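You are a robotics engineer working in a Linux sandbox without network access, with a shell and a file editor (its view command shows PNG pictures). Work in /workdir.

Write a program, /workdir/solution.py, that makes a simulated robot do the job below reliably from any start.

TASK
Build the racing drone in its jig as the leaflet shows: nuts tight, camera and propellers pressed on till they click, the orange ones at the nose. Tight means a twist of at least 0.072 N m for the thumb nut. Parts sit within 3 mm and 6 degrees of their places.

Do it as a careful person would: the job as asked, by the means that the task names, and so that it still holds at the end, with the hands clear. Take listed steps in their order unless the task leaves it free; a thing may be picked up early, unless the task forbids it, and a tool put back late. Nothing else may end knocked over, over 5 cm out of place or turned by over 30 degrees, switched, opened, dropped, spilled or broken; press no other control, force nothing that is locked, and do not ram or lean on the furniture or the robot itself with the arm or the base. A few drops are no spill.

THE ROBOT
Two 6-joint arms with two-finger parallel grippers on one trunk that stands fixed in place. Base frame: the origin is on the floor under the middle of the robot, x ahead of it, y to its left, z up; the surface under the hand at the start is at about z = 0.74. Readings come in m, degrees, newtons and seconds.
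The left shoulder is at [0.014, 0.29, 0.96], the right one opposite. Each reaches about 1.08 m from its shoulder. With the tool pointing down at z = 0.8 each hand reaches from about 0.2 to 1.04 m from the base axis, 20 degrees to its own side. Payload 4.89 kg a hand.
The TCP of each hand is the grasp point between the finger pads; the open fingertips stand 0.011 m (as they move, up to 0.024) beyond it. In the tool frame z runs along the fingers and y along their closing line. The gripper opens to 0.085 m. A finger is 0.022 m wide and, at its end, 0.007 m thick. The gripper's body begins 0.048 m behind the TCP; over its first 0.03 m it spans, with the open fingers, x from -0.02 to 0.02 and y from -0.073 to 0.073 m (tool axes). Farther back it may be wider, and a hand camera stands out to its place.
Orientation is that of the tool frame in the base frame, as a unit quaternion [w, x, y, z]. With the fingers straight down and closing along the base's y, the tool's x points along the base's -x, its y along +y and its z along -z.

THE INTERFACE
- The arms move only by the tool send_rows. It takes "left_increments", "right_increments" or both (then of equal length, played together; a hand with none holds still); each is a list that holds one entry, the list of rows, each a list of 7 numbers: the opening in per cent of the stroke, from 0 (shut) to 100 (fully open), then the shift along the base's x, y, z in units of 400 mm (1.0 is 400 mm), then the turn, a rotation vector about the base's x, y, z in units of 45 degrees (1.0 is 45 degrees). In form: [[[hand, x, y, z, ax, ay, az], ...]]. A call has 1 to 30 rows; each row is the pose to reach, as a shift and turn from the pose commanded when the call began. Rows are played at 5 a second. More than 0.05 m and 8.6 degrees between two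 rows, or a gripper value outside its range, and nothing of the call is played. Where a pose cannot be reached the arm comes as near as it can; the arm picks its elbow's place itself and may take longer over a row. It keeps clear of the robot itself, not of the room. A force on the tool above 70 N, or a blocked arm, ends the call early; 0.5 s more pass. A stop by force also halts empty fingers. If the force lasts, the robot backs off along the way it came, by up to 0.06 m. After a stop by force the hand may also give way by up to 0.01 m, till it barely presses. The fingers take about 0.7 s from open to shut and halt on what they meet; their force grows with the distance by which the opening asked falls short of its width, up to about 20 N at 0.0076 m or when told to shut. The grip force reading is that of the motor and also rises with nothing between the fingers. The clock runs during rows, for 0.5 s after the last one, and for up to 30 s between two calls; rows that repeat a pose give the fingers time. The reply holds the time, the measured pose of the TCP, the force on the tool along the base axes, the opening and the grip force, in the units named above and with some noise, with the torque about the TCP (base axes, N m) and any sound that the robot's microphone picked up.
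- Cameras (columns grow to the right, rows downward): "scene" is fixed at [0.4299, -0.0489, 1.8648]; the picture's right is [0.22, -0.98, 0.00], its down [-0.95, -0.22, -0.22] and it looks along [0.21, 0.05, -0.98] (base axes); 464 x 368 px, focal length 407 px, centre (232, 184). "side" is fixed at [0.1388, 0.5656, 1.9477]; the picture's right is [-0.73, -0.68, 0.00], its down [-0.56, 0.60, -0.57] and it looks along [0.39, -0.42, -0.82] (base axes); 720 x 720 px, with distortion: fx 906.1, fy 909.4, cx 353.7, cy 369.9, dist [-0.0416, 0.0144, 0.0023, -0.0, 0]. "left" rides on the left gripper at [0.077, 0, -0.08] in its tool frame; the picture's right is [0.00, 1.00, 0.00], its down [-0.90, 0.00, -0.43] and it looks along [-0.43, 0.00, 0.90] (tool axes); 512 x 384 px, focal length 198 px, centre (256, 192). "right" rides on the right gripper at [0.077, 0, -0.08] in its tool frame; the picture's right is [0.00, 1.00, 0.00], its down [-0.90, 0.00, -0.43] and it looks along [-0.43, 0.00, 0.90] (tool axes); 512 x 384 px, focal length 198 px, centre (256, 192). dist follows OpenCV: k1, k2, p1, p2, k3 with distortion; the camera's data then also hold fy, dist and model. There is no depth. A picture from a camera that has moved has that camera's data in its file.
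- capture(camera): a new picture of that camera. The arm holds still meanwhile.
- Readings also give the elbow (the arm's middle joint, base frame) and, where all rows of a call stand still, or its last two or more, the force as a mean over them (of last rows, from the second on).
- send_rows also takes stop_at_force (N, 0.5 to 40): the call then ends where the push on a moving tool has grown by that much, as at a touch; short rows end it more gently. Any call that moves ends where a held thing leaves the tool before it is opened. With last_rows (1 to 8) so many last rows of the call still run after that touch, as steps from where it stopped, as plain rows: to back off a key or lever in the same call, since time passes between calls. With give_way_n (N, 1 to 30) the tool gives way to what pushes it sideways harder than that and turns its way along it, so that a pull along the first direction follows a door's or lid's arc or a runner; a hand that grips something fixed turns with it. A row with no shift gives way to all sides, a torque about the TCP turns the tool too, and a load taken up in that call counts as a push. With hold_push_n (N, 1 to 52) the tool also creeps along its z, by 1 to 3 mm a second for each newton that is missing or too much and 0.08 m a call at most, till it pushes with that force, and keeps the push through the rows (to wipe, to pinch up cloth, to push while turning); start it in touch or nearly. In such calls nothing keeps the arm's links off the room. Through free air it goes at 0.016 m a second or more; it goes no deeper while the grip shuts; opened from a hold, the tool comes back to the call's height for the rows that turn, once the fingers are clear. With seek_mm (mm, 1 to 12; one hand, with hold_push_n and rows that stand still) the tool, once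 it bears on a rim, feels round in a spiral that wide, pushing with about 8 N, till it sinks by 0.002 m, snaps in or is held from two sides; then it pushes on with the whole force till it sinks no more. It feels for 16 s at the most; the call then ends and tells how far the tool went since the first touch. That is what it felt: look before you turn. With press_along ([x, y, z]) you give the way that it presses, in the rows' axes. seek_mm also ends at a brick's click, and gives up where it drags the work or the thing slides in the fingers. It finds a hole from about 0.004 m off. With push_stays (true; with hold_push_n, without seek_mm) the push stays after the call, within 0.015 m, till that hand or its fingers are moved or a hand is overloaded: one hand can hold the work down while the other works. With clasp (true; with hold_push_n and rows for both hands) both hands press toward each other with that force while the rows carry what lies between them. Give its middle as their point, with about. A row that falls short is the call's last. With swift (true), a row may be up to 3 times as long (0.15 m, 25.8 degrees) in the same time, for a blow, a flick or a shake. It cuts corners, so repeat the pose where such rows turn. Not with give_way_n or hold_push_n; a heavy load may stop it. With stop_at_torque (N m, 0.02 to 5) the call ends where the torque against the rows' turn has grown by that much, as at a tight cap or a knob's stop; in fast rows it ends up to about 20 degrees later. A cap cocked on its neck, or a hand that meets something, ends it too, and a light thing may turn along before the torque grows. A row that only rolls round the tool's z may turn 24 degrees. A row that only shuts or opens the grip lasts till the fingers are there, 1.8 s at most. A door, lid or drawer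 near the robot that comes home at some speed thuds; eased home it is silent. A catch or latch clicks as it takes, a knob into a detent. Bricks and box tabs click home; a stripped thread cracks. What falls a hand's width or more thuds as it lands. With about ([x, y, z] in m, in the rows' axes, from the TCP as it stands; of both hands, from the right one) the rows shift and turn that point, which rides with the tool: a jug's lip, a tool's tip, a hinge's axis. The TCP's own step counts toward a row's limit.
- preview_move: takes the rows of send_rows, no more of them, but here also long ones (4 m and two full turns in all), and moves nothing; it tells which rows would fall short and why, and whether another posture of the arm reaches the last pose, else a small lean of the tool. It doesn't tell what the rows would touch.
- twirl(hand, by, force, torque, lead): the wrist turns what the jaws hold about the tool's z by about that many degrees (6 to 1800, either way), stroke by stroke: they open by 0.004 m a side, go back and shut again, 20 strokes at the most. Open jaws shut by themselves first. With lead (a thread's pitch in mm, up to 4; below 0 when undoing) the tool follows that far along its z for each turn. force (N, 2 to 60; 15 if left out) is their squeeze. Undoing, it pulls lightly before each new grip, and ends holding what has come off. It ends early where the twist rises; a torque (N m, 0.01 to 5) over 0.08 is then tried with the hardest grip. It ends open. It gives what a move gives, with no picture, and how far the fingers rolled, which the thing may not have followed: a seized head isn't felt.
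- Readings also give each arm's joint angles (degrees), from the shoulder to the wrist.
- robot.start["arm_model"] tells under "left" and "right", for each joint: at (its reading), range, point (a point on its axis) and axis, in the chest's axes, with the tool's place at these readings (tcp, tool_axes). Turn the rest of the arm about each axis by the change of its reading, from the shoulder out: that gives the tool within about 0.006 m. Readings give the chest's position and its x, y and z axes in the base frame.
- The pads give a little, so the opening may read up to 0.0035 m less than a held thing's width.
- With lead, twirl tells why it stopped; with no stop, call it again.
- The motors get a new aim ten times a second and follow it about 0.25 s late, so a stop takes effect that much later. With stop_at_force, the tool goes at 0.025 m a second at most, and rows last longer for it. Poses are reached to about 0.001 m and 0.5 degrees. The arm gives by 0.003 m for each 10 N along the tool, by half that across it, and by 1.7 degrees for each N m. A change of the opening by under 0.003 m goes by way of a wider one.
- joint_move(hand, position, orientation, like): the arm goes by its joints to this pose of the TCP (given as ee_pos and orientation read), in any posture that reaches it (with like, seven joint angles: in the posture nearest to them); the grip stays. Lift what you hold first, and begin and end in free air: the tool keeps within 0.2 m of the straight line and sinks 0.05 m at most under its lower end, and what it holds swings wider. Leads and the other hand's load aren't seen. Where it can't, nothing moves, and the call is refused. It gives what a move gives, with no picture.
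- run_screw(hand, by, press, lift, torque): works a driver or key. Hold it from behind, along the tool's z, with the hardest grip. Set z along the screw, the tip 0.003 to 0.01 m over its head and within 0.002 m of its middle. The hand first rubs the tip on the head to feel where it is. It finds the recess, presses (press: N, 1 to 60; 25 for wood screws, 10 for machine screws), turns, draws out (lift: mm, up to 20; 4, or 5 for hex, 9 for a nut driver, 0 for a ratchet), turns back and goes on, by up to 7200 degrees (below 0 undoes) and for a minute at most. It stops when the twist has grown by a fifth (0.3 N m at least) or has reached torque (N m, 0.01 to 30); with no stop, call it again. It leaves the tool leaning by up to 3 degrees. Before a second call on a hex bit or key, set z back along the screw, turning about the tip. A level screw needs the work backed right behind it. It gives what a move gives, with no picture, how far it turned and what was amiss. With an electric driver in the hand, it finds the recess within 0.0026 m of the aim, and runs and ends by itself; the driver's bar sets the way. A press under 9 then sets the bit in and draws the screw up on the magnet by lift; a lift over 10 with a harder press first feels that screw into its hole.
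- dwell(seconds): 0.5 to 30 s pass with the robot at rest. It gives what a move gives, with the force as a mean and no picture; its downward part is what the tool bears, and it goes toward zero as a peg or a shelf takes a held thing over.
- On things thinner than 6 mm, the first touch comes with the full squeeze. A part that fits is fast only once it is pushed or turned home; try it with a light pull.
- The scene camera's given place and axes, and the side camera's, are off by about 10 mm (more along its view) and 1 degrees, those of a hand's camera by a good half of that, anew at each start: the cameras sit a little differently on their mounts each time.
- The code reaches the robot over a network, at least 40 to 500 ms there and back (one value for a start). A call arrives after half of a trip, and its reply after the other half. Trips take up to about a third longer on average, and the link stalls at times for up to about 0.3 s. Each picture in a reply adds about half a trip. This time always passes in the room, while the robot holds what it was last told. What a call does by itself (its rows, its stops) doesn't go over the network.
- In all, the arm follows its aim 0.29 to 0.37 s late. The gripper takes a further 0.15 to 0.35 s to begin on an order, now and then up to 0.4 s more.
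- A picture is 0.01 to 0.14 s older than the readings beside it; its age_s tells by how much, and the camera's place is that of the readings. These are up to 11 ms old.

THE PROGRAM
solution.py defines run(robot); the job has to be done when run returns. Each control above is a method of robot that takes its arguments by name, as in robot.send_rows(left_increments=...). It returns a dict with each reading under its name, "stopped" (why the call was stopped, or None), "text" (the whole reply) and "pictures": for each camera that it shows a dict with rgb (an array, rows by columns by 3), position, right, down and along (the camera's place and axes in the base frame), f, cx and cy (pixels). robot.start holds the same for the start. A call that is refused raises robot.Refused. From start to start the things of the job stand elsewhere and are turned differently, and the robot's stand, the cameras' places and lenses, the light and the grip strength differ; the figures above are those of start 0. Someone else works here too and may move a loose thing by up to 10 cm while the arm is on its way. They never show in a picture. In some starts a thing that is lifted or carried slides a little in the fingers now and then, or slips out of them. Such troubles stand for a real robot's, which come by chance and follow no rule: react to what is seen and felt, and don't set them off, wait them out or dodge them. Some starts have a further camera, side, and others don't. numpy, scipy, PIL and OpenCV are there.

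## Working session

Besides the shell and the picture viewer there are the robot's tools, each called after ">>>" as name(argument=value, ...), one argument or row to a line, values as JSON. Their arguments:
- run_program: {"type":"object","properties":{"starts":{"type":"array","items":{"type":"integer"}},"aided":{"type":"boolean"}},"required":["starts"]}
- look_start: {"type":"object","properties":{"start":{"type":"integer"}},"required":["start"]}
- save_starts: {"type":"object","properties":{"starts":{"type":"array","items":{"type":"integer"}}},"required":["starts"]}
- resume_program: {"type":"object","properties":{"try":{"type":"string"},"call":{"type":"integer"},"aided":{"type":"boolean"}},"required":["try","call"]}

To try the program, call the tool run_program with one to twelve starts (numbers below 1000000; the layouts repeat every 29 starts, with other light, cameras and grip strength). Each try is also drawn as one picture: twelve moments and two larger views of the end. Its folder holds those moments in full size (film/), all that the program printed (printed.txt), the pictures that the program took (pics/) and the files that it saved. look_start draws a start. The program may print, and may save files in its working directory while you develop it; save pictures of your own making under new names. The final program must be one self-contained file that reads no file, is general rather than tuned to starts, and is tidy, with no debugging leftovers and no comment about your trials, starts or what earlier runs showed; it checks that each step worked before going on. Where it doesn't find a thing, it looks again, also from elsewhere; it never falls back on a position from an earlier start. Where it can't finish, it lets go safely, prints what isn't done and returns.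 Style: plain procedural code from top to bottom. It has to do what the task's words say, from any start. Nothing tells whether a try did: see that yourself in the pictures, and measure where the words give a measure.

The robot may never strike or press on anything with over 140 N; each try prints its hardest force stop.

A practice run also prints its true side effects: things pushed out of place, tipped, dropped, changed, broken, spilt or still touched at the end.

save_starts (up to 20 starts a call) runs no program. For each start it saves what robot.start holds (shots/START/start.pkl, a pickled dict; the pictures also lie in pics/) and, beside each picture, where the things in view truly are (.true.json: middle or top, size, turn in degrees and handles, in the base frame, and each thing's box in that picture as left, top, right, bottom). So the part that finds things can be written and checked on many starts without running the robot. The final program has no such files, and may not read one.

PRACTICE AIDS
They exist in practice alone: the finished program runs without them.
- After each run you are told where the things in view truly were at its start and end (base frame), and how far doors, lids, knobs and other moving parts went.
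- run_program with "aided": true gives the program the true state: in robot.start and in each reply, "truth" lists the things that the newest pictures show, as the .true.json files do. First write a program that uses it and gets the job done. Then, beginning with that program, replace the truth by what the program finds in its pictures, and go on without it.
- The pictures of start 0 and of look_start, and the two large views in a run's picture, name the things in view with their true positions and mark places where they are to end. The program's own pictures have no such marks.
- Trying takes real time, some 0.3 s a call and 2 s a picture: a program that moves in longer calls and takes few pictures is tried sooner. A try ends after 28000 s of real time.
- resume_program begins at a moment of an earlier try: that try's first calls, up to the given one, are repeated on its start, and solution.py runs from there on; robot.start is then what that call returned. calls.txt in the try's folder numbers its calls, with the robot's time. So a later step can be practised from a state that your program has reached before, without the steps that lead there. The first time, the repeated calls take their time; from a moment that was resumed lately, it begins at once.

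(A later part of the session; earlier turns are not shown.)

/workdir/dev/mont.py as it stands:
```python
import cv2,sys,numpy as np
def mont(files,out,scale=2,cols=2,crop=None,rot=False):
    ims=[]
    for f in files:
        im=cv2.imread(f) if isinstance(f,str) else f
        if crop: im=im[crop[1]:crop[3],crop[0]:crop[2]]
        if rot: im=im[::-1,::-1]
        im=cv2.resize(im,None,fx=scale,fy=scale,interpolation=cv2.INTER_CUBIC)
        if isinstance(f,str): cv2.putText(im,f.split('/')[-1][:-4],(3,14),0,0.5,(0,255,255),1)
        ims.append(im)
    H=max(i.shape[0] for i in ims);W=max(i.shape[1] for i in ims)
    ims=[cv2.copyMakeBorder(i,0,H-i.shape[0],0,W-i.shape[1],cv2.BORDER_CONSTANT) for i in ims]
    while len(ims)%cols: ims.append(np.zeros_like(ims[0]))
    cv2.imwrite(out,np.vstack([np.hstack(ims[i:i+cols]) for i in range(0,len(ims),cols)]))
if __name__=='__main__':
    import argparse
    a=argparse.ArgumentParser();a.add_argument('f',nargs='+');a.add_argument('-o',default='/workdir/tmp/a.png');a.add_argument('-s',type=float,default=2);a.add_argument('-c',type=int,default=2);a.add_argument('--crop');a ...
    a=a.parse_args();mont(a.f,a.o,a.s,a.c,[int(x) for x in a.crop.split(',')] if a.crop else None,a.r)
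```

View /workdir/runs/013_start6/film.png

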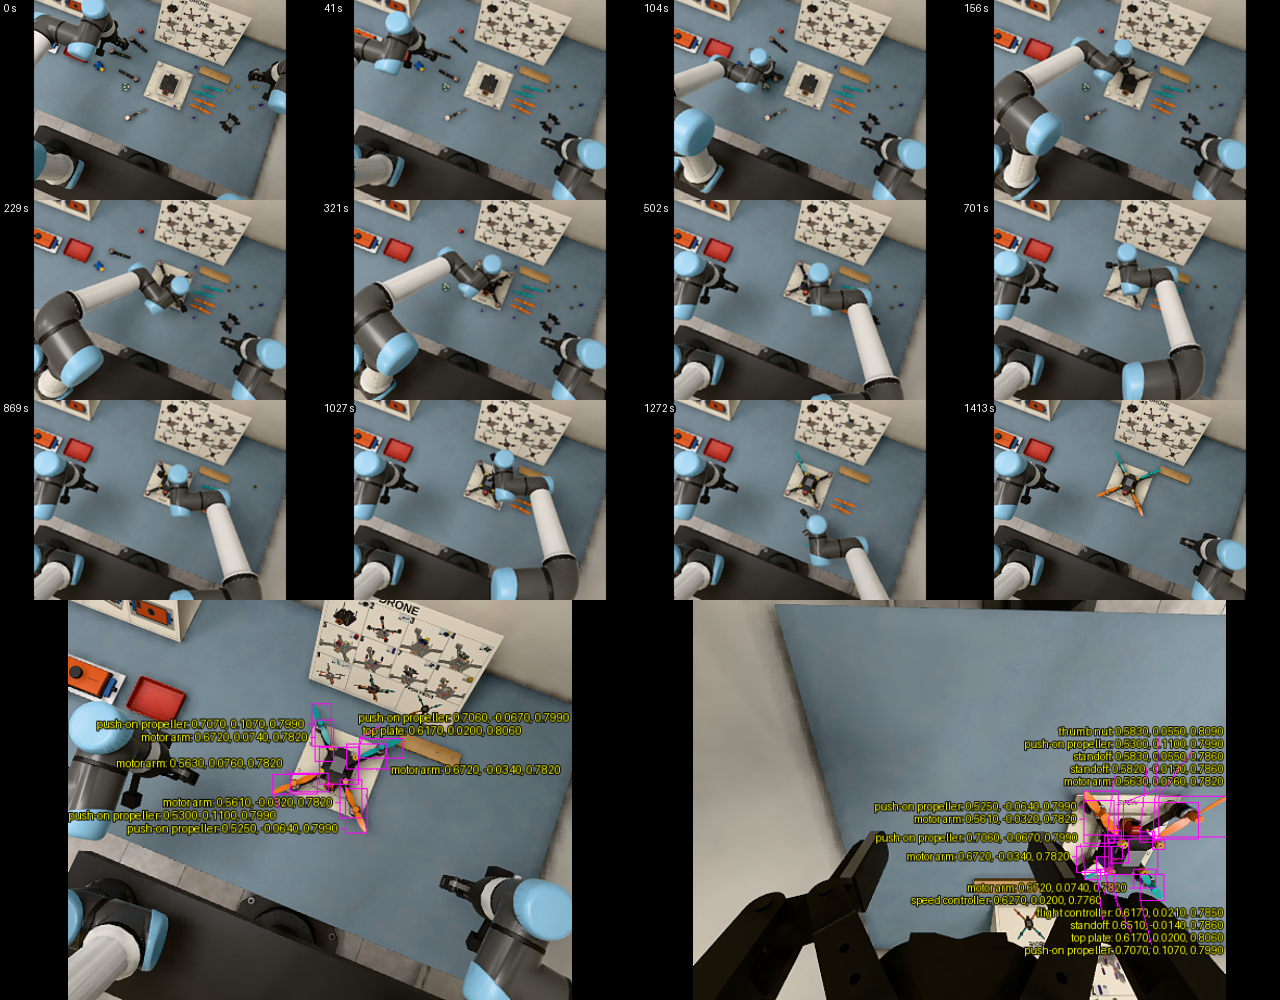

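```bash
cd /workdir; cat src/z_log.py; cat dev/sol.py; ls runs/013_start6 runs/013_start6/film; ls runs/013_start6/pics | head -5; du -sh runs; df -h . | tail -1
```

```text
# ---- development only
import pickle as _pk, time as _tm, traceback as _tb, sys as _sys, os as _os
np.set_printoptions(suppress=True, linewidth=170, precision=2)
class _Log:
    n = 0
    def clear(s): s.n = 0
    def append(s, e):
        name, kw, r = e; s.n += name not in ("tag", "start")
        if isinstance(r, dict) and r.get("pictures"):
            r = dict(r, pictures={k: dict(p, rgb=cv2.imencode(".png", p["rgb"])[1].tobytes()) for k, p in r["pictures"].items()})
        with open("log.pk2", "wb" if name == "start" else "ab") as f: _pk.dump((name, kw, r), f)
LOG = _Log()
RESUME = None
class _Spy:
    def __init__(s, robot):
        s._r = robot; s.start = robot.start; s.Refused = robot.Refused; LOG.append(("start", {}, robot.start))
    def __getattr__(s, name):
        def call(**kw):
            try:
                t0 = _tm.time(); r = getattr(s._r, name)(**kw); r["real"] = _tm.time() - t0
            except s.Refused as e:
                LOG.append((name, kw, {"refused": str(e)})); raise
            LOG.append((name, kw, r)); return r
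        return call
def tag(t): LOG.append(("tag", {}, t))
def xyz(f): return np.r_[f[:3, 3], yaw_of(f)]
def _n(): return LOG.n + W.get("n0", 0)
def extra(r): return [l for l in r["text"].split("\n") if not l.startswith(("left_", "right_", "chest", "clock", "stops so")) and "joints allow" not in l]
def say(hand, t=""):
    r = W["reply"]; e = W["tool"][hand][:3, 3] - W["aim"][hand][:3, 3]
    print(f"  #{_n()} t={r['clock']} r={r.get('real', 0):.0f} {t}: err", e, "F", W["force"][hand], "T", r[hand + "_torque"], "gap", round(W["gap"][hand], 1), *[x.replace("the force on the tool changed by as much as was asked; the commanded pose now lies on the row's line, as far along as the tool got", "FORCE") for x in extra(r)])
def checkpoint():
    print("CHECKPOINT", _n(), "built", len(W["built"]), "cpu", round(_tm.process_time()))
    keep = {k: v for k, v in W.items() if k not in ("robot", "reply", "heights", "owners", "costs", "drawn")}
    if "bench" in keep: keep["bench"] = keep["bench"][::4, ::4].copy()
    _pk.dump(keep, open(f"ck{_n()}.pkl", "wb"))
def resumed():
    if not RESUME: return False
    W.update(_pk.load(open(RESUME, "rb"))); W["bench"] = np.kron(W["bench"], np.ones((4, 4))).astype(np.float32)
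    W["n0"] = int(RESUME.split("ck")[-1][:-4]); note(W["robot"].start)
    return True
_run = run
def run(robot):
    t = _tm.time(); out = _sys.stdout; _sys.stdout = open("out.txt", "w", buffering=1)
    try:
        _run(_Spy(robot))
    except Exception:
        _tb.print_exc(file=_sys.stdout); _tb.print_exc(limit=-2, file=out)
    finally:
        _sys.stdout.close(); _sys.stdout = out
        import resource; print("MB", resource.getrusage(0).ru_maxrss // 1024, "real", round(_tm.time() - t), "cpu", round(_tm.process_time()), "".join(open("out.txt").readlines()[-1:])[:300])
"""dev: loads the sources as one module and replays logs"""
import sys,glob,pickle,os,types,time
sys.path.insert(0,'/workdir/dev')
_src=''.join(open(f).read() for f in sorted(glob.glob('/workdir/src/[a-w]_*.py')))
open('/workdir/tmp/whole.py','w').write(_src)
exec(compile(_src,'/workdir/tmp/whole.py','exec'))
from mont import mont
def tag(t): pass
np.set_printoptions(suppress=True,linewidth=190,precision=2)
def load(run): return pickle.load(open(glob.glob(f'/workdir/runs/{run}*/log.pkl')[0],'rb'))
def replay(run,fresh=True,starts=True,hook=None):
    L=load(run); P=[]; t=None; n=0
    for name,kw,rep in L:
        if name=='start':
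            if fresh: begin(types.SimpleNamespace(start=rep))
            else: note(rep)
            if hook: hook()
            if starts and fresh:
                for h in HANDS:
                    if h in rep['pictures']: p=picture_of(h,rep['pictures'][h]); p.update(tag='start',n=0,truth=rep.get('truth'),gap=W['gap'][h]); P.append(p)
            continue
        if name=='tag': t=rep; continue
        n+=1
        if name=='capture':
            if kw['camera'] in HANDS:
                p=picture_of(kw['camera'],rep['pictures'][kw['camera']]); p.update(tag=t,n=n,truth=rep.get('truth'),gap=W['gap'][kw['camera']]); P.append(p); t=None
        elif 'left_ee_pos' in rep: note(rep)
    return P
def old005():
    import logs
    begin(types.SimpleNamespace(start=pickle.load(open('/workdir/shots/0/start.pkl','rb'))))
    st=W['reply']; P=[]; mount0()
    for h in HANDS: picture_of(h,st['pictures'][h])
    for s in logs.snaps('005_start0'):
        note(s['at']); p=picture_of(s['hand'],s); p['tag']=s['tag']; p['gap']=W['gap'][s['hand']]; P.append(p)
    return P
def mount0():
    W['sighted']=set(HANDS)
    W['mount']['left']=pose((0.021,-3.513,9.685),(-0.594,-0.637,0.068)); W['mount']['right']=pose((0.096,5.373,2.088),(-0.172,-0.145,-0.023))
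PAL=np.array([(255,0,255),(112,134,154),(60,0,0),(255,255,255),(150,150,150),(0,0,0),(255,0,0),(255,130,0),(255,230,0),(0,160,0),(0,220,220),(0,60,255),(140,40,200)],np.uint8)
def bgr(p): return np.ascontiguousarray(p['rgb'].clip(0,255).astype(np.uint8)[:,:,::-1])
def labels(p): return np.ascontiguousarray(PAL[p['colours']][:,:,::-1])
def overlay(p,items,size=400,pad=12,whole=False,img=None):
    """items: (shape,frame)"""
    im=bgr(p) if img is None else img
    if whole: lo,hi=np.array([0,0]),np.array([512,384])
    else:
        c=np.vstack([pixels_of(p,apply(f,s['corners'])) for s,f in items]); m=(c.min(0)+c.max(0))/2; r=min(np.ptp(c,axis=0).max()/2+pad,256)
        lo,hi=np.rint(m-r).astype(int),np.rint(m+r).astype(int)
    sc=size/(hi-lo)[0]
    M=np.array([[sc,0,(0.5-lo[0])*sc-0.5],[0,sc,(0.5-lo[1])*sc-0.5]])
    im=cv2.warpAffine(im,M,(size,int(round((hi-lo)[1]*sc))),flags=cv2.INTER_CUBIC)
    for s,f in items:
        pts,found,ac,_=edges_of(p,s,f,lens_at(p),2)
        for q in found: cv2.circle(im,tuple(np.rint(M@np.r_[q,1]).astype(int).tolist()),1,(0,0,255),-1)
        for q in pixels_of(p,apply(f,pts)): cv2.circle(im,tuple(np.rint(M@np.r_[q,1]).astype(int).tolist()),1,(0,255,0),-1)
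    return im
def xyz(f): return np.r_[f[:3,3],yaw_of(f)]
S10=[0,1,3,4,9,10,14,19,23,27]
def load(run): return pickle.load(open(glob.glob(f'/workdir/runs/{run}/log.pkl')[0],'rb'))
def startup(run):
    P=replay(run)
    i0=[i for i,p in enumerate(P) if p['tag']=='cal']; i1=[i for i,p in enumerate(P) if p['tag']=='survey']
    sc,W['jig']=best_of(spot_jig(p) for p in P[:i0[0]+1]); pics=[]
    for h,a,b in zip(HANDS,i0,i1):
        assert fit_mount(h,P[a:b]); pics=P[b:b+3]+pics+P[a:b]
    return pics
def benchpic(scale=0.5):
    im=np.zeros((*MAP_SIZE,3),np.uint8); im[np.kron(W['bare'],np.ones((CELL,CELL)))>0]=(120,90,60)
    b=W['bench']; im[b>0]=np.stack([np.minimum(b+60,255)]*3,-1)[b>0]
    for t in known_things():
        for so in SHAPES[t['kind']]['solids']:
            c=(apply(t['frame'],so['corners'])[:,:2]-MAP_CORNER)[:,::-1]
            cv2.fillConvexPoly(im,cv2.convexHull(np.rint(c).astype(np.int32)),PAL[so['colour']][::-1].tolist())
    for h in HANDS: y=int(W['wall'][h]*SIDE[h]-MAP_CORNER[1]); cv2.line(im,(y,0),(y,1199),(0,0,255),2)
    return cv2.resize(im[::-1,::-1],None,fx=scale,fy=scale,interpolation=cv2.INTER_AREA)
import json
NAMES={'motor arm':'arm','push-on propeller':'propeller','thumb nut':'nut'}
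def truth(s): return json.load(open(glob.glob(f'/workdir/shots/{s%29}/pics/*scene*.true.json')[0]))['things']
def compare(s):
    o=[]
    for t in truth(s):
        k=NAMES.get(t['name'],t['name']); c=1000*np.array(t['centre'])
        d=[middle_of(p)-c for p in W['loose'] if p['kind'].endswith(k)]
        d=min(d,key=length) if d else np.full(3,999.)
        if length(d)>(3 if k not in('arm','speed controller') else 7): o.append((k,c,d.round(1)))
    return o
def resume_at(run, ck):
    L=load(run); begin(types.SimpleNamespace(start=L[0][2]))
    W.update(pickle.load(open(f'/workdir/runs/{ck}.pkl','rb'))); W['bench']=np.kron(W['bench'],np.ones((4,4))).astype(np.float32)
    return replay(run,fresh=False)

def load(run):
    d=f'/workdir/runs/{run}' if not run.startswith('/') else run
    if os.path.exists(d+'/log.pkl'): return pickle.load(open(d+'/log.pkl','rb'))
    L=[]; f=open(d+'/log.pk2','rb')
    while True:
        try: e=pickle.load(f)
        except EOFError: return L
        if isinstance(e[2],dict):
            for p in e[2].get('pictures',{}).values(): p['rgb']=cv2.imdecode(np.frombuffer(p['rgb'],np.uint8),1)
        L.append(e)
runs/013_start6:
calls.txt
ck132.pkl
ck152.pkl
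ck193.pkl
ck215.pkl
ck235.pkl
ck258.pkl
ck281.pkl
ck299.pkl
ck337.pkl
ck354.pkl
ck388.pkl
ck420.pkl
ck464.pkl
ck48.pkl
ck511.pkl
ck552.pkl
ck659.pkl
ck67.pkl
ck701.pkl
ck89.pkl
film
film.png
log.pk2
out.txt
pics
printed.txt
solution.py

runs/013_start6/film:
00_0s.png
01_41s.png
02_104s.png
03_156s.png
04_229s.png
05_321s.png
06_502s.png
07_701s.png
08_869s.png
09_1027s.png
10_1272s.png
11_1413s.png
000_left.json
000_left.png
000_right.json
000_right.png
000_scene.json
1.8G	runs
/dev/vda        252G  3.7G   78G   5% /
```

```bash
cd /workdir; for s in 6 7 12 13 16; do echo "=== $s"; grep -E -B3 -A2 "NOT ON|LOST" runs/013_start$s/out.txt | grep -vE "examine|CHECK" | cut -c1-150; done
```

```text
=== 6
  #159 t=280.9 r=2 shut: err [ 0.11 -0.22 -0.47] F [-0.9 -1.  -0.6] T [-0.01, 0.0, 0.02] gap 41.9
  load [ 1.97 -0.15 -3.09] [-0.04  0.84 -0.21] 0.74 gap 0.0
  #164 t=291.8 r=4 NOT ON: err [-0.71  0.09 -0.2 ] F [-0.7 -0.6  0. ] T [0.0, 0.01, 0.01] gap 41.9
  load [ 0.07 -0.07 -0.13] [0.03 0.05 0.01] 0.78 gap 0.0
  #169 t=300.5 r=3 put down 0.1: err [0. 0. 0.] F [0.1 0.3 0.1] T [0.01, 0.02, 0.02] gap 41.9 stopped in row 10 (left hand): FORCE
--
  #520 t=1104.7 r=2 shut: err [-0.41 -0.35  0.62] F [-0.8 -0.4  1. ] T [-0.01, 0.01, 0.02] gap 14.4
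  load [-0.02  0.01  0.05] [-0.   -0.13 -0.01] 0.0 gap 0.0
  #524 t=1109.7 r=4 NOT ON: err [ 1.31  1.04 -0.5 ] F [ 0.1  0.6 -0.5] T [0.01, -0.02, 0.01] gap 14.4
  load [0.12 0.01 0.06] [-0.    0.11 -0.  ] 0.02 gap 0.0
  #529 t=1118.3 r=3 put down 1.7: err [0. 0. 0.] F [ 0.3 -0.7  0.3] T [-0.04, 0.0, -0.01] gap 14.4 stopped in row 10 (right hand): FORCE
--
  #563 t=1169.3 r=1 shut: err [ 0.31 -0.03 -0.08] F [ 0.7  0.6 -0.2] T [0.02, 0.01, 0.0] gap 14.6
  load [-1.38 -0.26  2.06] [-0.02 -0.55  0.09] 0.86 gap 0.0
  #567 t=1173.8 r=3 NOT ON: err [ 0.47 -0.29  0.6 ] F [-0.5 -0.2 -0.4] T [0.01, -0.04, 0.03] gap 14.6
  load [ 0.22 -0.27 -0.08] [ 0.07 -0.84  0.11] 0.89 gap 0.0
  #572 t=1182.2 r=2 put down 0.1: err [0. 0. 0.] F [0.4 0.7 0.5] T [0.02, -0.02, -0.03] gap 14.6 stopped in row 10 (right hand): FORCE
--
  #590 t=1207.2 r=1 shut: err [-0.34  0.7  -0.08] F [0.5 0.2 0.1] T [0.0, -0.01, 0.04] gap 14.9
  load [-1.27 -0.19  2.13] [-0.04 -0.67  0.02] 0.87 gap 0.0
  #594 t=1212.1 r=3 NOT ON: err [-0.28 -0.79  1.  ] F [0.  0.2 0.8] T [0.03, 0.01, 0.01] gap 14.9
  load [ 0.22 -0.16 -0.14] [ 0.04 -1.14  0.03] 0.93 gap 0.0
  #599 t=1220.9 r=3 put down -0.1: err [0. 0. 0.] F [-0.8 -0.9  1.2] T [0.02, 0.0, 0.0] gap 14.9 stopped in row 12 (right hand): FORCE
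--
  #608 t=1234.6 r=1 shut: err [-0.18  0.08  0.32] F [0.2 0.  0.1] T [0.01, 0.0, 0.02] gap 14.6
  load [-1.38 -0.37  2.6 ] [0.   0.04 0.05] 0.83 gap 0.0
  #612 t=1239.6 r=3 NOT ON: err [-0.56  1.35 -0.8 ] F [0.5 0.2 0.3] T [-0.01, 0.01, -0.01] gap 14.6
  load [ 0.06 -0.18  0.12] [-0.01 -0.83  0.02] 0.9 gap 0.0
  #617 t=1248.4 r=2 put down 0.1: err [0. 0. 0.] F [-0.2 -1.3  0.7] T [-0.03, 0.01, -0.02] gap 14.6 stopped in row 11 (right hand): FORCE
--
  #626 t=1261.9 r=1 shut: err [-0.12 -0.33  0.62] F [0.6 0.2 0.6] T [0.0, 0.02, -0.03] gap 14.8
  load [2.66 0.38 1.81] [-0.44 -8.54  0.95] 0.61 gap 0.0
  #630 t=1266.8 r=3 NOT ON: err [ 2.32 -0.24  0.1 ] F [-0.3 -0.6  1.2] T [-0.01, -0.01, 0.03] gap 14.8
  #633 t=1272.1 r=3 LOST: err [0. 0. 0.] F [ 0.1 -0.2 -0.1] T [-0.04, -0.01, -0.02] gap 0.2 stopped in row 13 (right hand): the held thing left the to
  hunt teal propeller [411.6 -82.6] True
  hunt teal propeller [332. -18.] True
--
  #670 t=1333.4 r=1 shut: err [-0.56 -0.39  0.52] F [-0.4  0.2  0. ] T [-0.02, -0.01, 0.0] gap 15.1
  load [-1.34  0.16  1.48] [-0.19  1.63 -0.06] 0.79 gap 0.0
  #674 t=1338.4 r=5 NOT ON: err [-0.33 -1.3  -0.6 ] F [ 0.4  0.  -0.2] T [-0.03, -0.02, 0.0] gap 15.1
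  load [-0.83 -0.02  0.96] [-0.08  1.21  0.03] 0.9 gap 0.0
  #679 t=1346.5 r=2 put down -0.3: err [0. 0. 0.] F [ 0.   1.2 -0.2] T [0.02, -0.02, -0.02] gap 15.1 stopped in row 10 (right hand): FORCE
=== 7
  #137 t=226.8 r=1 settled: err [-0.43  0.33  0.1 ] F [-1.   0.1 -1.5] T [-0.01, 0.01, 0.02] gap 42.1
  #138 t=230.7 r=6 touch 3.3 side [-0.23 -0.07]: err [0. 0. 0.] F [-0.5  0.6  0.4] T [-0.01, -0.04, 0.01] gap 42.1 stopped in row 16 (left hand): FORC
  #139 t=247.9 r=39 seek 2.2 side [-0.93 -0.27]: err [0. 0. 0.] F [1.4 1.9 5.7] T [-0.04, -0.18, 0.06] gap 42.1 the left tool went since the first tou
  #139 t=247.9 r=39 NOT ON: err [0. 0. 0.] F [1.4 1.9 5.7] T [-0.04, -0.18, 0.06] gap 42.1 the left tool went since the first touch: [-0.0008, -0.0003
  load [0.19 0.   0.7 ] [ 0.   -0.8  -0.11] 0.63 gap 0.0
  #144 t=257.2 r=2 put down 2.6: err [0. 0. 0.] F [-1.1 -0.7  0.7] T [-0.03, 0.03, 0.0] gap 42.1 stopped in row 8 (left hand): FORCE
=== 12
  #480 t=1156.8 r=2 shut: err [ 0.39 -0.18  0.12] F [-0.1  0.3  0.6] T [0.01, 0.01, -0.03] gap 14.8
  load [-0.92  0.15  1.77] [0.14 1.17 0.08] 0.89 gap 0.0
  #484 t=1162.4 r=3 NOT ON: err [ 0.78 -0.67  1.2 ] F [-0.3 -1.6  0.1] T [0.01, 0.01, 0.0] gap 14.8
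  load [-0.2   0.04  0.78] [-0.04  0.88  0.13] 0.94 gap 0.0
  #489 t=1172.1 r=2 put down 0.1: err [0. 0. 0.] F [0.1 0.8 1.1] T [0.01, 0.02, 0.03] gap 14.8 stopped in row 11 (right hand): FORCE
=== 13
  #118 t=229.7 r=2 shut: err [-0.47 -0.58 -0.05] F [ 0.4 -0.2 -0.2] T [0.0, -0.03, 0.01] gap 16.0
  load [-1.43  0.03  1.51] [-0.   -0.82 -0.  ] 0.61 gap 0.0
  #123 t=238.3 r=1 NOT ON: err [-0.58 -0.92  1.  ] F [-0.2  1.  -1.2] T [0.03, 0.0, -0.01] gap 16.0
  load [0.15 0.07 0.24] [-0.   -0.26  0.01] 0.75 gap 0.0
  #128 t=247.2 r=3 put down 0.6: err [0. 0. 0.] F [ 1.2  0.3 -0.9] T [0.0, 0.04, 0.02] gap 16.0 stopped in row 10 (left hand): FORCE
--
  #140 t=268.0 r=2 shut: err [ 0.46  0.28 -0.25] F [-0.3 -0.2  0.1] T [0.02, 0.01, -0.01] gap 16.0
  load [-1.78 -0.    1.67] [-0.01 -0.79  0.01] 0.65 gap 0.0
  #144 t=272.9 r=3 NOT ON: err [-0.05  1.35  0.7 ] F [ 0.1 -0.4 -0.4] T [-0.03, -0.06, -0.05] gap 16.0
  load [-0.38  0.05  0.69] [-0.01 -0.52  0.06] 0.75 gap 0.0
  #149 t=282.0 r=3 put down 0.2: err [0. 0. 0.] F [ 0.  -0.4  0.1] T [0.06, 0.03, -0.01] gap 16.0 stopped in row 10 (left hand): FORCE
--
  #160 t=301.3 r=2 shut: err [ 0.1  -0.29 -0.25] F [-0.4  0.5 -0.1] T [-0.02, 0.01, -0.02] gap 16.4
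  load [-1.87 -0.04  1.88] [-0.01 -1.15  0.05] 0.63 gap 0.0
  #164 t=306.3 r=3 NOT ON: err [-0.37 -1.73 -0.7 ] F [ 0.1 -0.9 -0.5] T [0.0, -0.04, -0.03] gap 16.4
  load [-0.35  0.02  0.66] [-0.01 -0.53  0.06] 0.75 gap 0.0
  #169 t=315.7 r=3 put down -0.1: err [0. 0. 0.] F [0.3 0.7 1.3] T [-0.06, -0.03, 0.0] gap 16.4 stopped in row 11 (left hand): FORCE
--
  #181 t=336.6 r=2 shut: err [-0.78  0.5   0.15] F [ 1.3  0.1 -0.2] T [-0.02, 0.01, 0.0] gap 16.1
  load [-1.86 -0.03  1.76] [-0.   -0.9   0.06] 0.65 gap 0.0
  #185 t=341.5 r=3 NOT ON: err [-0.87 -0.42 -0.3 ] F [ 0.8  0.9 -1.6] T [0.01, -0.01, 0.0] gap 16.1
  load [-0.51  0.01  0.68] [-0.01 -0.44 -0.  ] 0.74 gap 0.0
  #190 t=350.8 r=4 put down 0.0: err [0. 0. 0.] F [ 0.6 -0.6  0.9] T [0.03, 0.04, -0.03] gap 16.1 stopped in row 12 (left hand): FORCE
=== 16
  #499 t=1122.5 r=1 shut: err [-0.19 -0.07  0.42] F [-0.1 -0.5 -0.2] T [0.01, 0.04, 0.0] gap 14.7
  #502 t=1126.2 r=1 LOST: err [0. 0. 0.] F [-0.5  0.8 -0.7] T [-0.02, -0.01, 0.01] gap 0.1 stopped in row 7 (right hand): the held thing left the tool
  hunt teal propeller [ 761.2 -139.6] True
MOVE teal propeller right final 5 [ 764.07 -229.75  740.     88.81] tool [-121.19   -0.      0.  ] -> [758.06 -65.73 789.8  134.8 ] [-75.2  -0.   -0. 
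```

```bash
cd /workdir; cat src/b_shapes.py src/c_sight.py
```

```text
# ---------------------------------------------------------------- shapes

OTHER, TABLE, UNSEEN, WHITE, GREY, DARK, RED, ORANGE, GOLD, GREEN, TEAL, BLUE, PURPLE, KNOWN = range(14)
UP = np.array([0.0, 0.0, 1.0])


def prism(colour, outline, low, high, edges="all", frame=np.eye(4)):
    """A convex solid: an anticlockwise outline between two heights. Edges tells which of them show crisply."""
    foot = np.c_[outline, np.full(len(outline), float(low))]
    top, along = foot + (high - low) * UP, np.roll(foot, -1, 0) - foot
    out = unit(np.cross(along, UP))
    lines = [(top[i], along[i], out[i], UP) for i in range(len(top)) if edges != "none"]
    if edges == "all":
        lines += [(foot[i], along[i], out[i], -UP) for i in range(len(top))]
        lines += [(foot[i], top[i] - foot[i], out[i], out[i - 1]) for i in range(len(top))]
    marks = []
    for start, run, first, second in lines:
        count = int(np.clip(length(run) / 2.5, 1, 24))
        marks += [(start + (0.1 + 0.8 * (k + 0.5) / count) * run, unit(run), first, second) for k in range(count)]
    normals = np.vstack([UP, -UP, out])
    solid = {"colour": colour, "corners": np.vstack([foot, top]), "marks": np.reshape(marks, (-1, 4, 3)),
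             "faces": np.c_[normals, np.r_[-high, low, -(out * foot).sum(1)]]}
    return moved(solid, frame)


def moved(solid, frame):
    marks = solid["marks"] @ frame[:3, :3].T
    marks[:, 0] += frame[:3, 3]
    return {"colour": solid["colour"], "corners": apply(frame, solid["corners"]), "marks": marks,
            "faces": solid["faces"] @ inverse(frame)}


def box(colour, xs, ys, zs, edges="all", frame=np.eye(4)):
    return prism(colour, [(xs[0], ys[0]), (xs[1], ys[0]), (xs[1], ys[1]), (xs[0], ys[1])], *zs, edges, frame)


def drum(colour, centre, radius, zs, edges="all", frame=np.eye(4)):
    angles = np.arange(16) * np.pi / 8
    return prism(colour, centre + 1.013 * radius * np.c_[np.cos(angles), np.sin(angles)], *zs, edges, frame)


def shape_of(*solids):
    """Solids gathered into arrays. A mark is a point of an edge, the edge's direction and its faces' normals."""
    most = max(len(solid["faces"]) for solid in solids)
    return {"solids": solids, "colours": np.array([solid["colour"] for solid in solids]),
            "corners": np.vstack([solid["corners"] for solid in solids]),
            "faces": np.array([np.resize(solid["faces"], (most, 4)) for solid in solids]),
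            "marks": np.vstack([solid["marks"] for solid in solids]),
            "mark_colours": np.concatenate([[solid["colour"]] * len(solid["marks"]) for solid in solids])}


def cast(shape, eye, rays):
    """How far rays go until they meet a shape, and the colour that they meet."""
    faces = shape["faces"].astype(np.float32)
    slopes = faces[..., :3] @ rays.T.astype(np.float32) + 1e-9
    crossings = -(faces @ np.append(eye, 1).astype(np.float32))[..., None] / slopes
    entry = np.where(slopes < 0, crossings, 0).max(1)
    entry[entry >= np.where(slopes > 0, crossings, np.inf).min(1)] = np.inf
    return entry.min(0), np.where(np.isinf(entry.min(0)), OTHER, shape["colours"][entry.argmin(0)])


def skin_of(shape):
    """Points all over a shape's solids, closer together on the small ones."""
    points = []
    for solid in shape["solids"]:
        foot, top = np.split(solid["corners"], 2)
        step = np.clip(np.ptp(solid["corners"], axis=0).min() / 4, 3.5, 12)
        ends = np.hstack([foot, top])
        rim = np.vstack([np.linspace(first, second, int(length((second - first)[:3]) / step) + 1, endpoint=False)
                         for first, second in zip(ends, np.roll(ends, -1, 0))])
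        points += list(np.linspace(rim[:, :3], rim[:, 3:], int(length(top[0] - foot[0]) / step) + 2))
        rings = int(-(solid["faces"][2:] @ np.append(foot.mean(0), 1)).max() / step)
        points += [ring.reshape(-1, 3) for ring in np.linspace(ends.mean(0), rim, rings + 1, endpoint=False)]
    return np.vstack(points)


def hand_shape(gap):
    """The wrist, the gripper's camera and body and the fingers at an opening, in the tool's frame."""
    tip, pad = reach_of_tips(gap), gap / 2
    solids = [drum(DARK, (0, 0), 46, (-290, -150), "none"), box(DARK, (30, 95), (-23, 23), (-125, -80), "none"),
              drum(DARK, (0, 0), 40, (-150, -78), "none"), box(DARK, (-20, 20), (-32, 32), (-78, -56), "none")]
    for side in (0, 180):
        across = flat(0, 0, 0, side) @ pose(turn=np.full(3, 120 / np.sqrt(3)))
        solids += [box(DARK, (pad, pad + 7), (tip - 38, tip), (-11, 11), "none", across),
                   prism(DARK, [(pad + 6, tip - 48), (pad + 17, tip - 48), (pad + 14, tip - 9), (pad + 6, tip - 6)],
                         -8, 8, "none", across),
                   prism(DARK, [(8, -72), (20, -78), (pad + 13, tip - 46), (pad + 7, tip - 39), (pad + 2, tip - 44)],
                         -18, 18, "none", across),
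                   prism(DARK, [(20, -84), (68, -84), (pad + 33, tip - 48), (pad + 25, tip - 44), (pad + 8, tip - 44)],
                         -13, 13, "none", across)]
    return shape_of(*solids)


def mirrored(side):
    """The outline whose one half is given, about the x axis."""
    return [(x, -y) for x, y in side] + [(x, y) for x, y in side[::-1] if y]


def propeller_shape(colour):
    blade = mirrored([(8, 4.7), (20, 7.8), (34, 8.45), (50, 6.65), (63.4, 2.1)])
    return shape_of(drum(colour, (0, 0), 7.2, (0, 16.6)),
                    *(prism(colour, blade, -0.5, 0.5, frame=flat(0, 0, 4.9, yaw) @ pose(turn=(21, 0, 0)))
                      for yaw in (0, 180)))


EAR = mirrored([(20, 8), (48, 8), (52, 6.9), (55, 4), (56.1, 0)])
SHAPES = {
    "jig": shape_of(box(WHITE, (-107.65, 107.65), (-107.65, 107.65), (0, 6.7), "top"),
                    box(WHITE, (-65, 65), (-48, 48), (0, 21), "none"),
                    *(drum(WHITE, (88.4 * x, 88.4 * y), 11, (0, 24.5), "none") for x, y in CORNERS),
                    box(DARK, (-42, 42), (-42, 42), (21, 24.5), "none"),
                    box(DARK, (-64, 58), (-16, 16), (21, 24.5), "none"),
                    box(ORANGE, (-63.4, -38.2), (-12.6, 12.6), (24.5, 31.7), "top"),
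                    box(DARK, (-60.4, -41.2), (-9.6, 9.6), (24.5, 31.8), "none"),
                    *(drum(GREY, (15.25 * x, 15.25 * y), 1.5, (24.5, 54.5), "none") for x, y in CORNERS),
                    *(drum(GREY, (34 * x, 34 * y), 2, (24.5, 72.5), "none") for x, y in CORNERS)),
    "arm": shape_of(box(DARK, (13.8, 115), (-7.9, 7.9), (0, 5)), box(GOLD, (56.8, 60.4), (-3.4, 3.4), (5, 8.2)),
                    drum(DARK, (125, 0), 15.3, (0, 8)), drum(DARK, (125, 0), 13, (8, 21), "none"),
                    drum(GREY, (125, 0), 12.7, (21, 24.9), "top"), drum(GREY, (125, 0), 2.5, (24.9, 34), "none")),
    "speed controller": shape_of(box(DARK, (-21, 21), (-21, 21), (0, 3), "none"),
                                 box(GOLD, (21, 40.6), (-7.7, 7.7), (1.4, 7.9)),
                                 box(BLUE, (-19.9, 20.6), (-11.6, 11.6), (3, 7.2)),
                                 box(BLUE, (-11, 11), (-20.6, 20.6), (3, 6.6)),
                                 *(drum(DARK, (15.25 * x, 15.25 * y), 3.3, (3, 9), "none") for x, y in CORNERS)),
    "flight controller": shape_of(box(GREEN, (-19, 19), (-19, 19), (0, 3), "none"),
                                  box(DARK, (-14, 7), (-7.5, 7.5), (3, 8.8), "none"),
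                                  prism(WHITE, [(-13.7, 0), (-3.8, -6.9), (-3.8, 6.9)], 8.8, 9),
                                  box(WHITE, (-3.8, 6.3), (-2.6, 2.6), (8.8, 9)),
                                  box(WHITE, (12.9, 18.3), (-8.1, 8.1), (8.3, 8.5)),
                                  box(WHITE, (-7, 7), (13.3, 18.7), (8.3, 8.5)),
                                  box(GREY, (-7, 7), (-18.7, -13.3), (8.3, 8.5), "none"),
                                  *(drum(DARK, (15.25 * x, 15.25 * y), 3.3, (3, 9), "none") for x, y in CORNERS)),
    "camera": shape_of(box(RED, (-9.1, 9.1), (-9.1, 9.1), (0, 23.8)),
                       drum(DARK, (0, 0), 6.4, (9.1, 17.8), frame=pose((0, 0, 15.9), (0, -90, 0)))),
    "standoff": shape_of(drum(PURPLE, (0, 0), 5.75, (0.2, 29.6))),
    "top plate": shape_of(box(DARK, (-48, 48), (-19.1, 19.1), (0, 3)),
                          box(GREY, (-20, 20), (-17.8, 17.8), (3, 9.1), "top"),
                          *(prism(DARK, EAR, 0, 3, frame=flat(0, 0, 0, yaw)) for yaw in (45, 135, 225, 315))),
    "nut": shape_of(drum(GOLD, (0, 0), 7.35, (0.7, 9.4))),
    "orange propeller": propeller_shape(ORANGE),
    "teal propeller": propeller_shape(TEAL),
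}
WINDINGS = shape_of(drum(ORANGE, (0, 0), 11.1, (-0.3, -0.2)))  # of the motor under a propeller
SKINS = {kind: skin_of(shape) for kind, shape in SHAPES.items()}


# ---------------------------------------------------------------- pictures

TABLE_RGB = np.array([112.0, 134.0, 154.0])
HUES = {RED: (-20, 12, 0.55, 35), ORANGE: (12, 35, 0.62, 70), GOLD: (35, 64, 0.55, 35), GREEN: (90, 168, 0.35, 25),
        TEAL: (168, 192, 0.6, 60), BLUE: (198, 230, 0.68, 55), PURPLE: (236, 300, 0.38, 30)}
CHANNELS = {WHITE: (0.8, 0, 0), GREY: (0.8, 0, 0), DARK: (1.2, 0, -1.7), RED: (1, -1, 0), ORANGE: (0.7, 0, -0.7),
            GOLD: (0.35, 0.35, -1), GREEN: (-0.4, 1, -1.2), TEAL: (-0.9, 1.2, -0.4), BLUE: (-1.2, 0, 0.8),
            PURPLE: (0.6, -1.6, 0.6)}


def hue_saturation_value(rgb):
    hue, saturation, value = cv2.split(cv2.cvtColor(rgb.astype(np.float32), cv2.COLOR_RGB2HSV))
    return (hue + 40) % 360 - 40, saturation, value


def colours_of(rgb):
    """Sorts the pixels of a balanced picture by colour."""
    hue, saturation, value = hue_saturation_value(rgb)
    colours = np.full(hue.shape, OTHER, np.uint8)
    colours[saturation < 0.22] = GREY
    colours[(saturation < 0.22) & (value > 165)] = WHITE
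    colours[(value < 55) | ((saturation < 0.3) & (value < 80))] = DARK
    colours[(hue > 188) & (hue < 228) & (saturation > 0.13 + 0.2 * np.clip(1.5 - value / 80, 0, 1))
            & (saturation < 0.6) & (value > 55)] = TABLE
    for colour, (first, last, least_saturation, least_value) in HUES.items():
        colours[(hue >= first) & (hue < last) & (saturation > least_saturation) & (value > least_value)] = colour
    colours[(hue > 35) & (hue < 64) & (saturation > 0.22) & (value > 250)] = GOLD
    return colours


def picture_of(hand, shot):
    """A hand camera's shot with its colours balanced on the table's, and the fingers masked."""
    turn = Rotation.from_matrix(np.array([shot["right"], shot["down"], shot["along"]]).T).as_rotvec(degrees=True)
    given, read = pose(1000 * np.array(shot["position"]), turn), W["tool"][hand] @ LENS
    W["offsets"][hand].append(np.r_[given[:3, 3] - read[:3, 3], turn_of(given @ inverse(read))])
    hue, saturation, value = hue_saturation_value(shot["rgb"])
    table = shot["rgb"][(hue > 180) & (hue < 235) & (saturation > 0.08) & (saturation < 0.55) & (value > 70)]
    if len(table) > 8000:
        W["tint"][hand] = np.percentile(table, 60, axis=0)
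    rgb = (shot["rgb"] * TABLE_RGB / W["tint"][hand]).astype(np.float32)
    picture = {"hand": hand, "given": given, "rgb": rgb, "colours": colours_of(rgb), "f": shot["f"],
               "centre": np.array([shot["cx"], shot["cy"]]) - 0.5}
    fingers = hand_shape(W["gap"][hand])["solids"][3:]
    picture["colours"][covered(picture, fingers, tool_at(picture), 1 if hand in W["sighted"] else 16)] = UNSEEN
    return picture


def look(hand):
    return picture_of(hand, W["robot"].capture(camera=hand)["pictures"][hand])


def tool_at(picture):
    """Where the tool stood for a picture. The camera's data are finer than the readings but have a steady offset."""
    if picture.get("offsets") != len(W["offsets"][picture["hand"]]):
        offset = np.mean(W["offsets"][picture["hand"]], axis=0)
        lens = pose(turn=-offset[3:]) @ picture["given"]
        lens[:3, 3] = picture["given"][:3, 3] - offset[:3]
        picture.update(tool=lens @ inverse(LENS), offsets=len(W["offsets"][picture["hand"]]))
    return picture["tool"]


def lens_at(picture):
    return tool_at(picture) @ LENS @ W["mount"][picture["hand"]]


def view_of(target, yaw, distance, pitch=0.0):
    """The tool pose whose camera has a target at a distance, in the free part of its picture."""
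    tool = flat(0, 0, 0, yaw) @ pose(turn=(0, -pitch, 0)) @ DOWN
    return pose(target - apply(tool, LENS[:3, 3] + distance * np.array([-0.2, 0, 0.98]))) @ tool


def pixels_of(picture, points, lens=None):
    seen = apply(inverse(lens_at(picture) if lens is None else lens), points)
    return seen[..., :2] / np.maximum(seen[..., 2:], 5) * picture["f"] + picture["centre"]


def rays_of(picture, pixels):
    rays = np.insert((np.asarray(pixels) - picture["centre"]) / picture["f"], 2, 1, axis=-1)
    return unit(rays) @ lens_at(picture)[:3, :3].T


def point_at(picture, pixel, height):
    """The point at a height that shows at a pixel."""
    eye, ray = lens_at(picture)[:3, 3], rays_of(picture, pixel)
    return eye + ray * (height - eye[2]) / min(ray[2], -0.05)


def colours_at(picture, pixels):
    rows, columns = picture["colours"].shape
    column, row = np.moveaxis(np.rint(pixels).astype(int), -1, 0)
    inside = (column >= 0) & (column < columns) & (row >= 0) & (row < rows)
    return np.where(inside, picture["colours"][row.clip(0, rows - 1), column.clip(0, columns - 1)], UNSEEN)


def covered(picture, solids, frame, margin):
    """The pixels that solids at a pose cover, with a margin."""
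    mask = np.zeros(picture["colours"].shape, np.uint8)
    for solid in solids:
        corners = pixels_of(picture, apply(frame, solid["corners"])).clip(-5000, 5000)
        cv2.fillConvexPoly(mask, cv2.convexHull(np.rint(corners).astype(np.int32)), 1)
    return cv2.dilate(mask, np.ones((2 * margin + 1, 2 * margin + 1))) > 0


# ---------------------------------------------------------------- finding a shape in pictures

def votes_for(colour):
    """How each colour seen speaks for a place that should have a colour."""
    votes = np.full(13, -0.3, np.float32)
    votes[[TABLE, UNSEEN, OTHER]] = 0 if colour == GREY else -1, 0, 0.2
    akin = {DARK: [GREY], GREY: [WHITE, DARK, ORANGE], WHITE: [GREY], GREEN: [DARK, GREY, OTHER, BLUE],
            BLUE: [DARK], GOLD: [ORANGE], PURPLE: [DARK], RED: [DARK]}
    votes[akin.get(colour, [])] = 0.8 if colour == GREEN else 0.5
    votes[colour] = 1
    return votes


def likeness(picture, shape, frame, spread=0.0):
    """How well a picture shows a shape at a pose, slid sideways by up to spread. Gives the score and that pose."""
    corners = apply(frame, shape["corners"])
    outline, eye, middle = pixels_of(picture, corners), lens_at(picture)[:3, 3], corners.mean(0)
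    step = max(np.ptp(outline, axis=0).max() / 32, 0.8)
    slack = int(np.ceil(spread * picture["f"] / length(middle - eye) / step))
    axes = [np.arange(-4 - slack, np.ptp(side) // step + 5 + slack) * step + side.min() for side in outline.T]
    grid = np.stack(np.meshgrid(*axes), axis=-1)
    inner = grid[slack:grid.shape[0] - slack, slack:grid.shape[1] - slack]
    rays = rays_of(picture, inner.reshape(-1, 2)) @ frame[:3, :3]
    wanted = cast(shape, apply(inverse(frame), eye), rays)[1].reshape(inner.shape[:2])
    seen, body = colours_at(picture, grid), (wanted != OTHER).astype(np.uint8)
    rim = cv2.dilate(body, np.ones((9, 9))) > cv2.dilate(body, np.ones((5, 5)))
    present = [colour for colour in np.unique(wanted) if colour != OTHER]
    if not present:
        return -1.0, frame
    main = max(present, key=lambda colour: (wanted == colour).sum())
    pairs = [(votes_for(colour)[seen], wanted == colour) for colour in present]
    pairs.append((votes_for(main).clip(0)[seen], rim * -(body.sum() / rim.sum())))
    scores = sum(cv2.matchTemplate(image.astype(np.float32), mask.astype(np.float32), cv2.TM_CCORR)
                 for image, mask in pairs)
    row, column = np.unravel_index(scores.argmax(), scores.shape)
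    shifted = pixels_of(picture, middle) + step * (np.array([column, row]) - slack)
    return scores.max() / body.sum(), pose(point_at(picture, shifted, middle[2]) - middle) @ frame


def edges_of(picture, shape, frame, lens, span):
    """Seeks a shape's outline within span pixels. Gives its points, where they were found and the way across."""
    eye = apply(inverse(frame), lens[:3, 3])
    facing = np.einsum("nij,nj->ni", shape["marks"][:, 2:], eye - shape["marks"][:, 0]) > 0
    outline = facing[:, 0] != facing[:, 1]
    (points, along, first, second), colours = shape["marks"][outline].swapaxes(0, 1), shape["mark_colours"][outline]
    outside = points + 0.3 * unit(first + second)
    depth, behind = cast(shape, eye, unit(outside - eye))
    pixels, ahead, beside = (pixels_of(picture, apply(frame, at), lens) for at in (points, points + along, outside))
    along = unit(ahead - pixels)
    across = along[:, ::-1] * (1, -1)
    across *= np.sign(((beside - pixels) * across).sum(1))[:, None]
    steps = np.arange(-span - 1, span + 1.01, 0.5)
    probes = (pixels[:, None, None] + steps[:, None, None] * across[:, None, None]
              + np.array([-1, 0, 1])[:, None] * along[:, None, None])
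    rgb = np.stack([map_coordinates(picture["rgb"][..., k], [probes[..., 1], probes[..., 0]], order=1).mean(2)
                    for k in range(3)], axis=-1)
    profile = np.einsum("nsk,nk->ns", rgb, np.reshape([CHANNELS[colour] for colour in colours], (-1, 3)))
    fall = profile[:, :-2] - profile[:, 2:]
    fall, steps = (fall[:, :-2] + 2 * fall[:, 1:-1] + fall[:, 2:]) / 4, steps[2:-2]
    peak = (fall * np.exp(-0.5 * (steps / span) ** 2)).argmax(1)
    before, top, after = (fall[np.arange(len(peak)), np.clip(peak + k, 0, len(steps) - 1)] for k in (-1, 0, 1))
    offset = steps[peak] + np.clip(0.25 * (before - after) / np.minimum(before - 2 * top + after, -1e-6), -0.5, 0.5)
    found = pixels + offset[:, None] * across
    visible = (depth > length(points - eye) - 0.3) & (behind != colours)
    visible &= (colours_at(picture, found + across) != UNSEEN) & (colours_at(picture, pixels) != UNSEEN)
    good = visible & (top > 6) & (peak > 0) & (peak < len(steps) - 1)
    return points[good], found[good], across[good], visible.sum()


def fit(pictures, shape, frame, freedom, axes=None, spans=(4, 2.5, 2, 2)):
    """Lays a shape's outline on the edges in pictures. Freedom tells how far it may shift along and turn about the
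    axes and, with six more numbers, how far the camera may on its mount. Gives the pose, the change of the mount
    and the share of the outline that was met."""
    axes = pose(apply(frame, shape["corners"]).mean(0)) if axes is None else axes
    freedom = np.pad(np.array(freedom, float), (0, 12 - len(freedom)))
    free, change = np.eye(12)[freedom > 0] * freedom, np.zeros(12)
    lenses = [lens_at(picture) for picture in pictures]

    def poses(change):
        return axes @ pose(change[:3], change[3:6]) @ inverse(axes) @ frame, pose(change[6:9], change[9:])

    def misses(change):
        placed, mount = poses(change)
        return np.concatenate([((pixels_of(picture, apply(placed, points), lens @ mount) - found) * across).sum(1)
                               for picture, lens, (points, found, across, _) in zip(pictures, lenses, edges)])

    for span in spans:
        placed, mount = poses(change)
        edges = [edges_of(picture, shape, placed, lens @ mount, span) for picture, lens in zip(pictures, lenses)]
        miss = misses(change)
        slopes = np.array([(misses(change + 1e-4 * way) - miss) / 1e-4 for way in free]).T
        so_far, step = change[freedom > 0] / freedom[freedom > 0], np.zeros(len(free))
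        for scale in (3, 2, 1, 1, 1, 1):
            weights = 2 / (1 + ((miss + slopes @ step) / (scale * max(0.3, span / 8))) ** 2)
            step = -np.linalg.solve((slopes.T * weights) @ slopes + np.eye(len(free)),
                                    slopes.T @ (weights * miss) + so_far)
        change = change + step @ free
    met = (np.abs(miss + slopes @ step) < 0.8).sum() / max(sum(edge[3] for edge in edges), 8)
    return (*poses(change), met)
```

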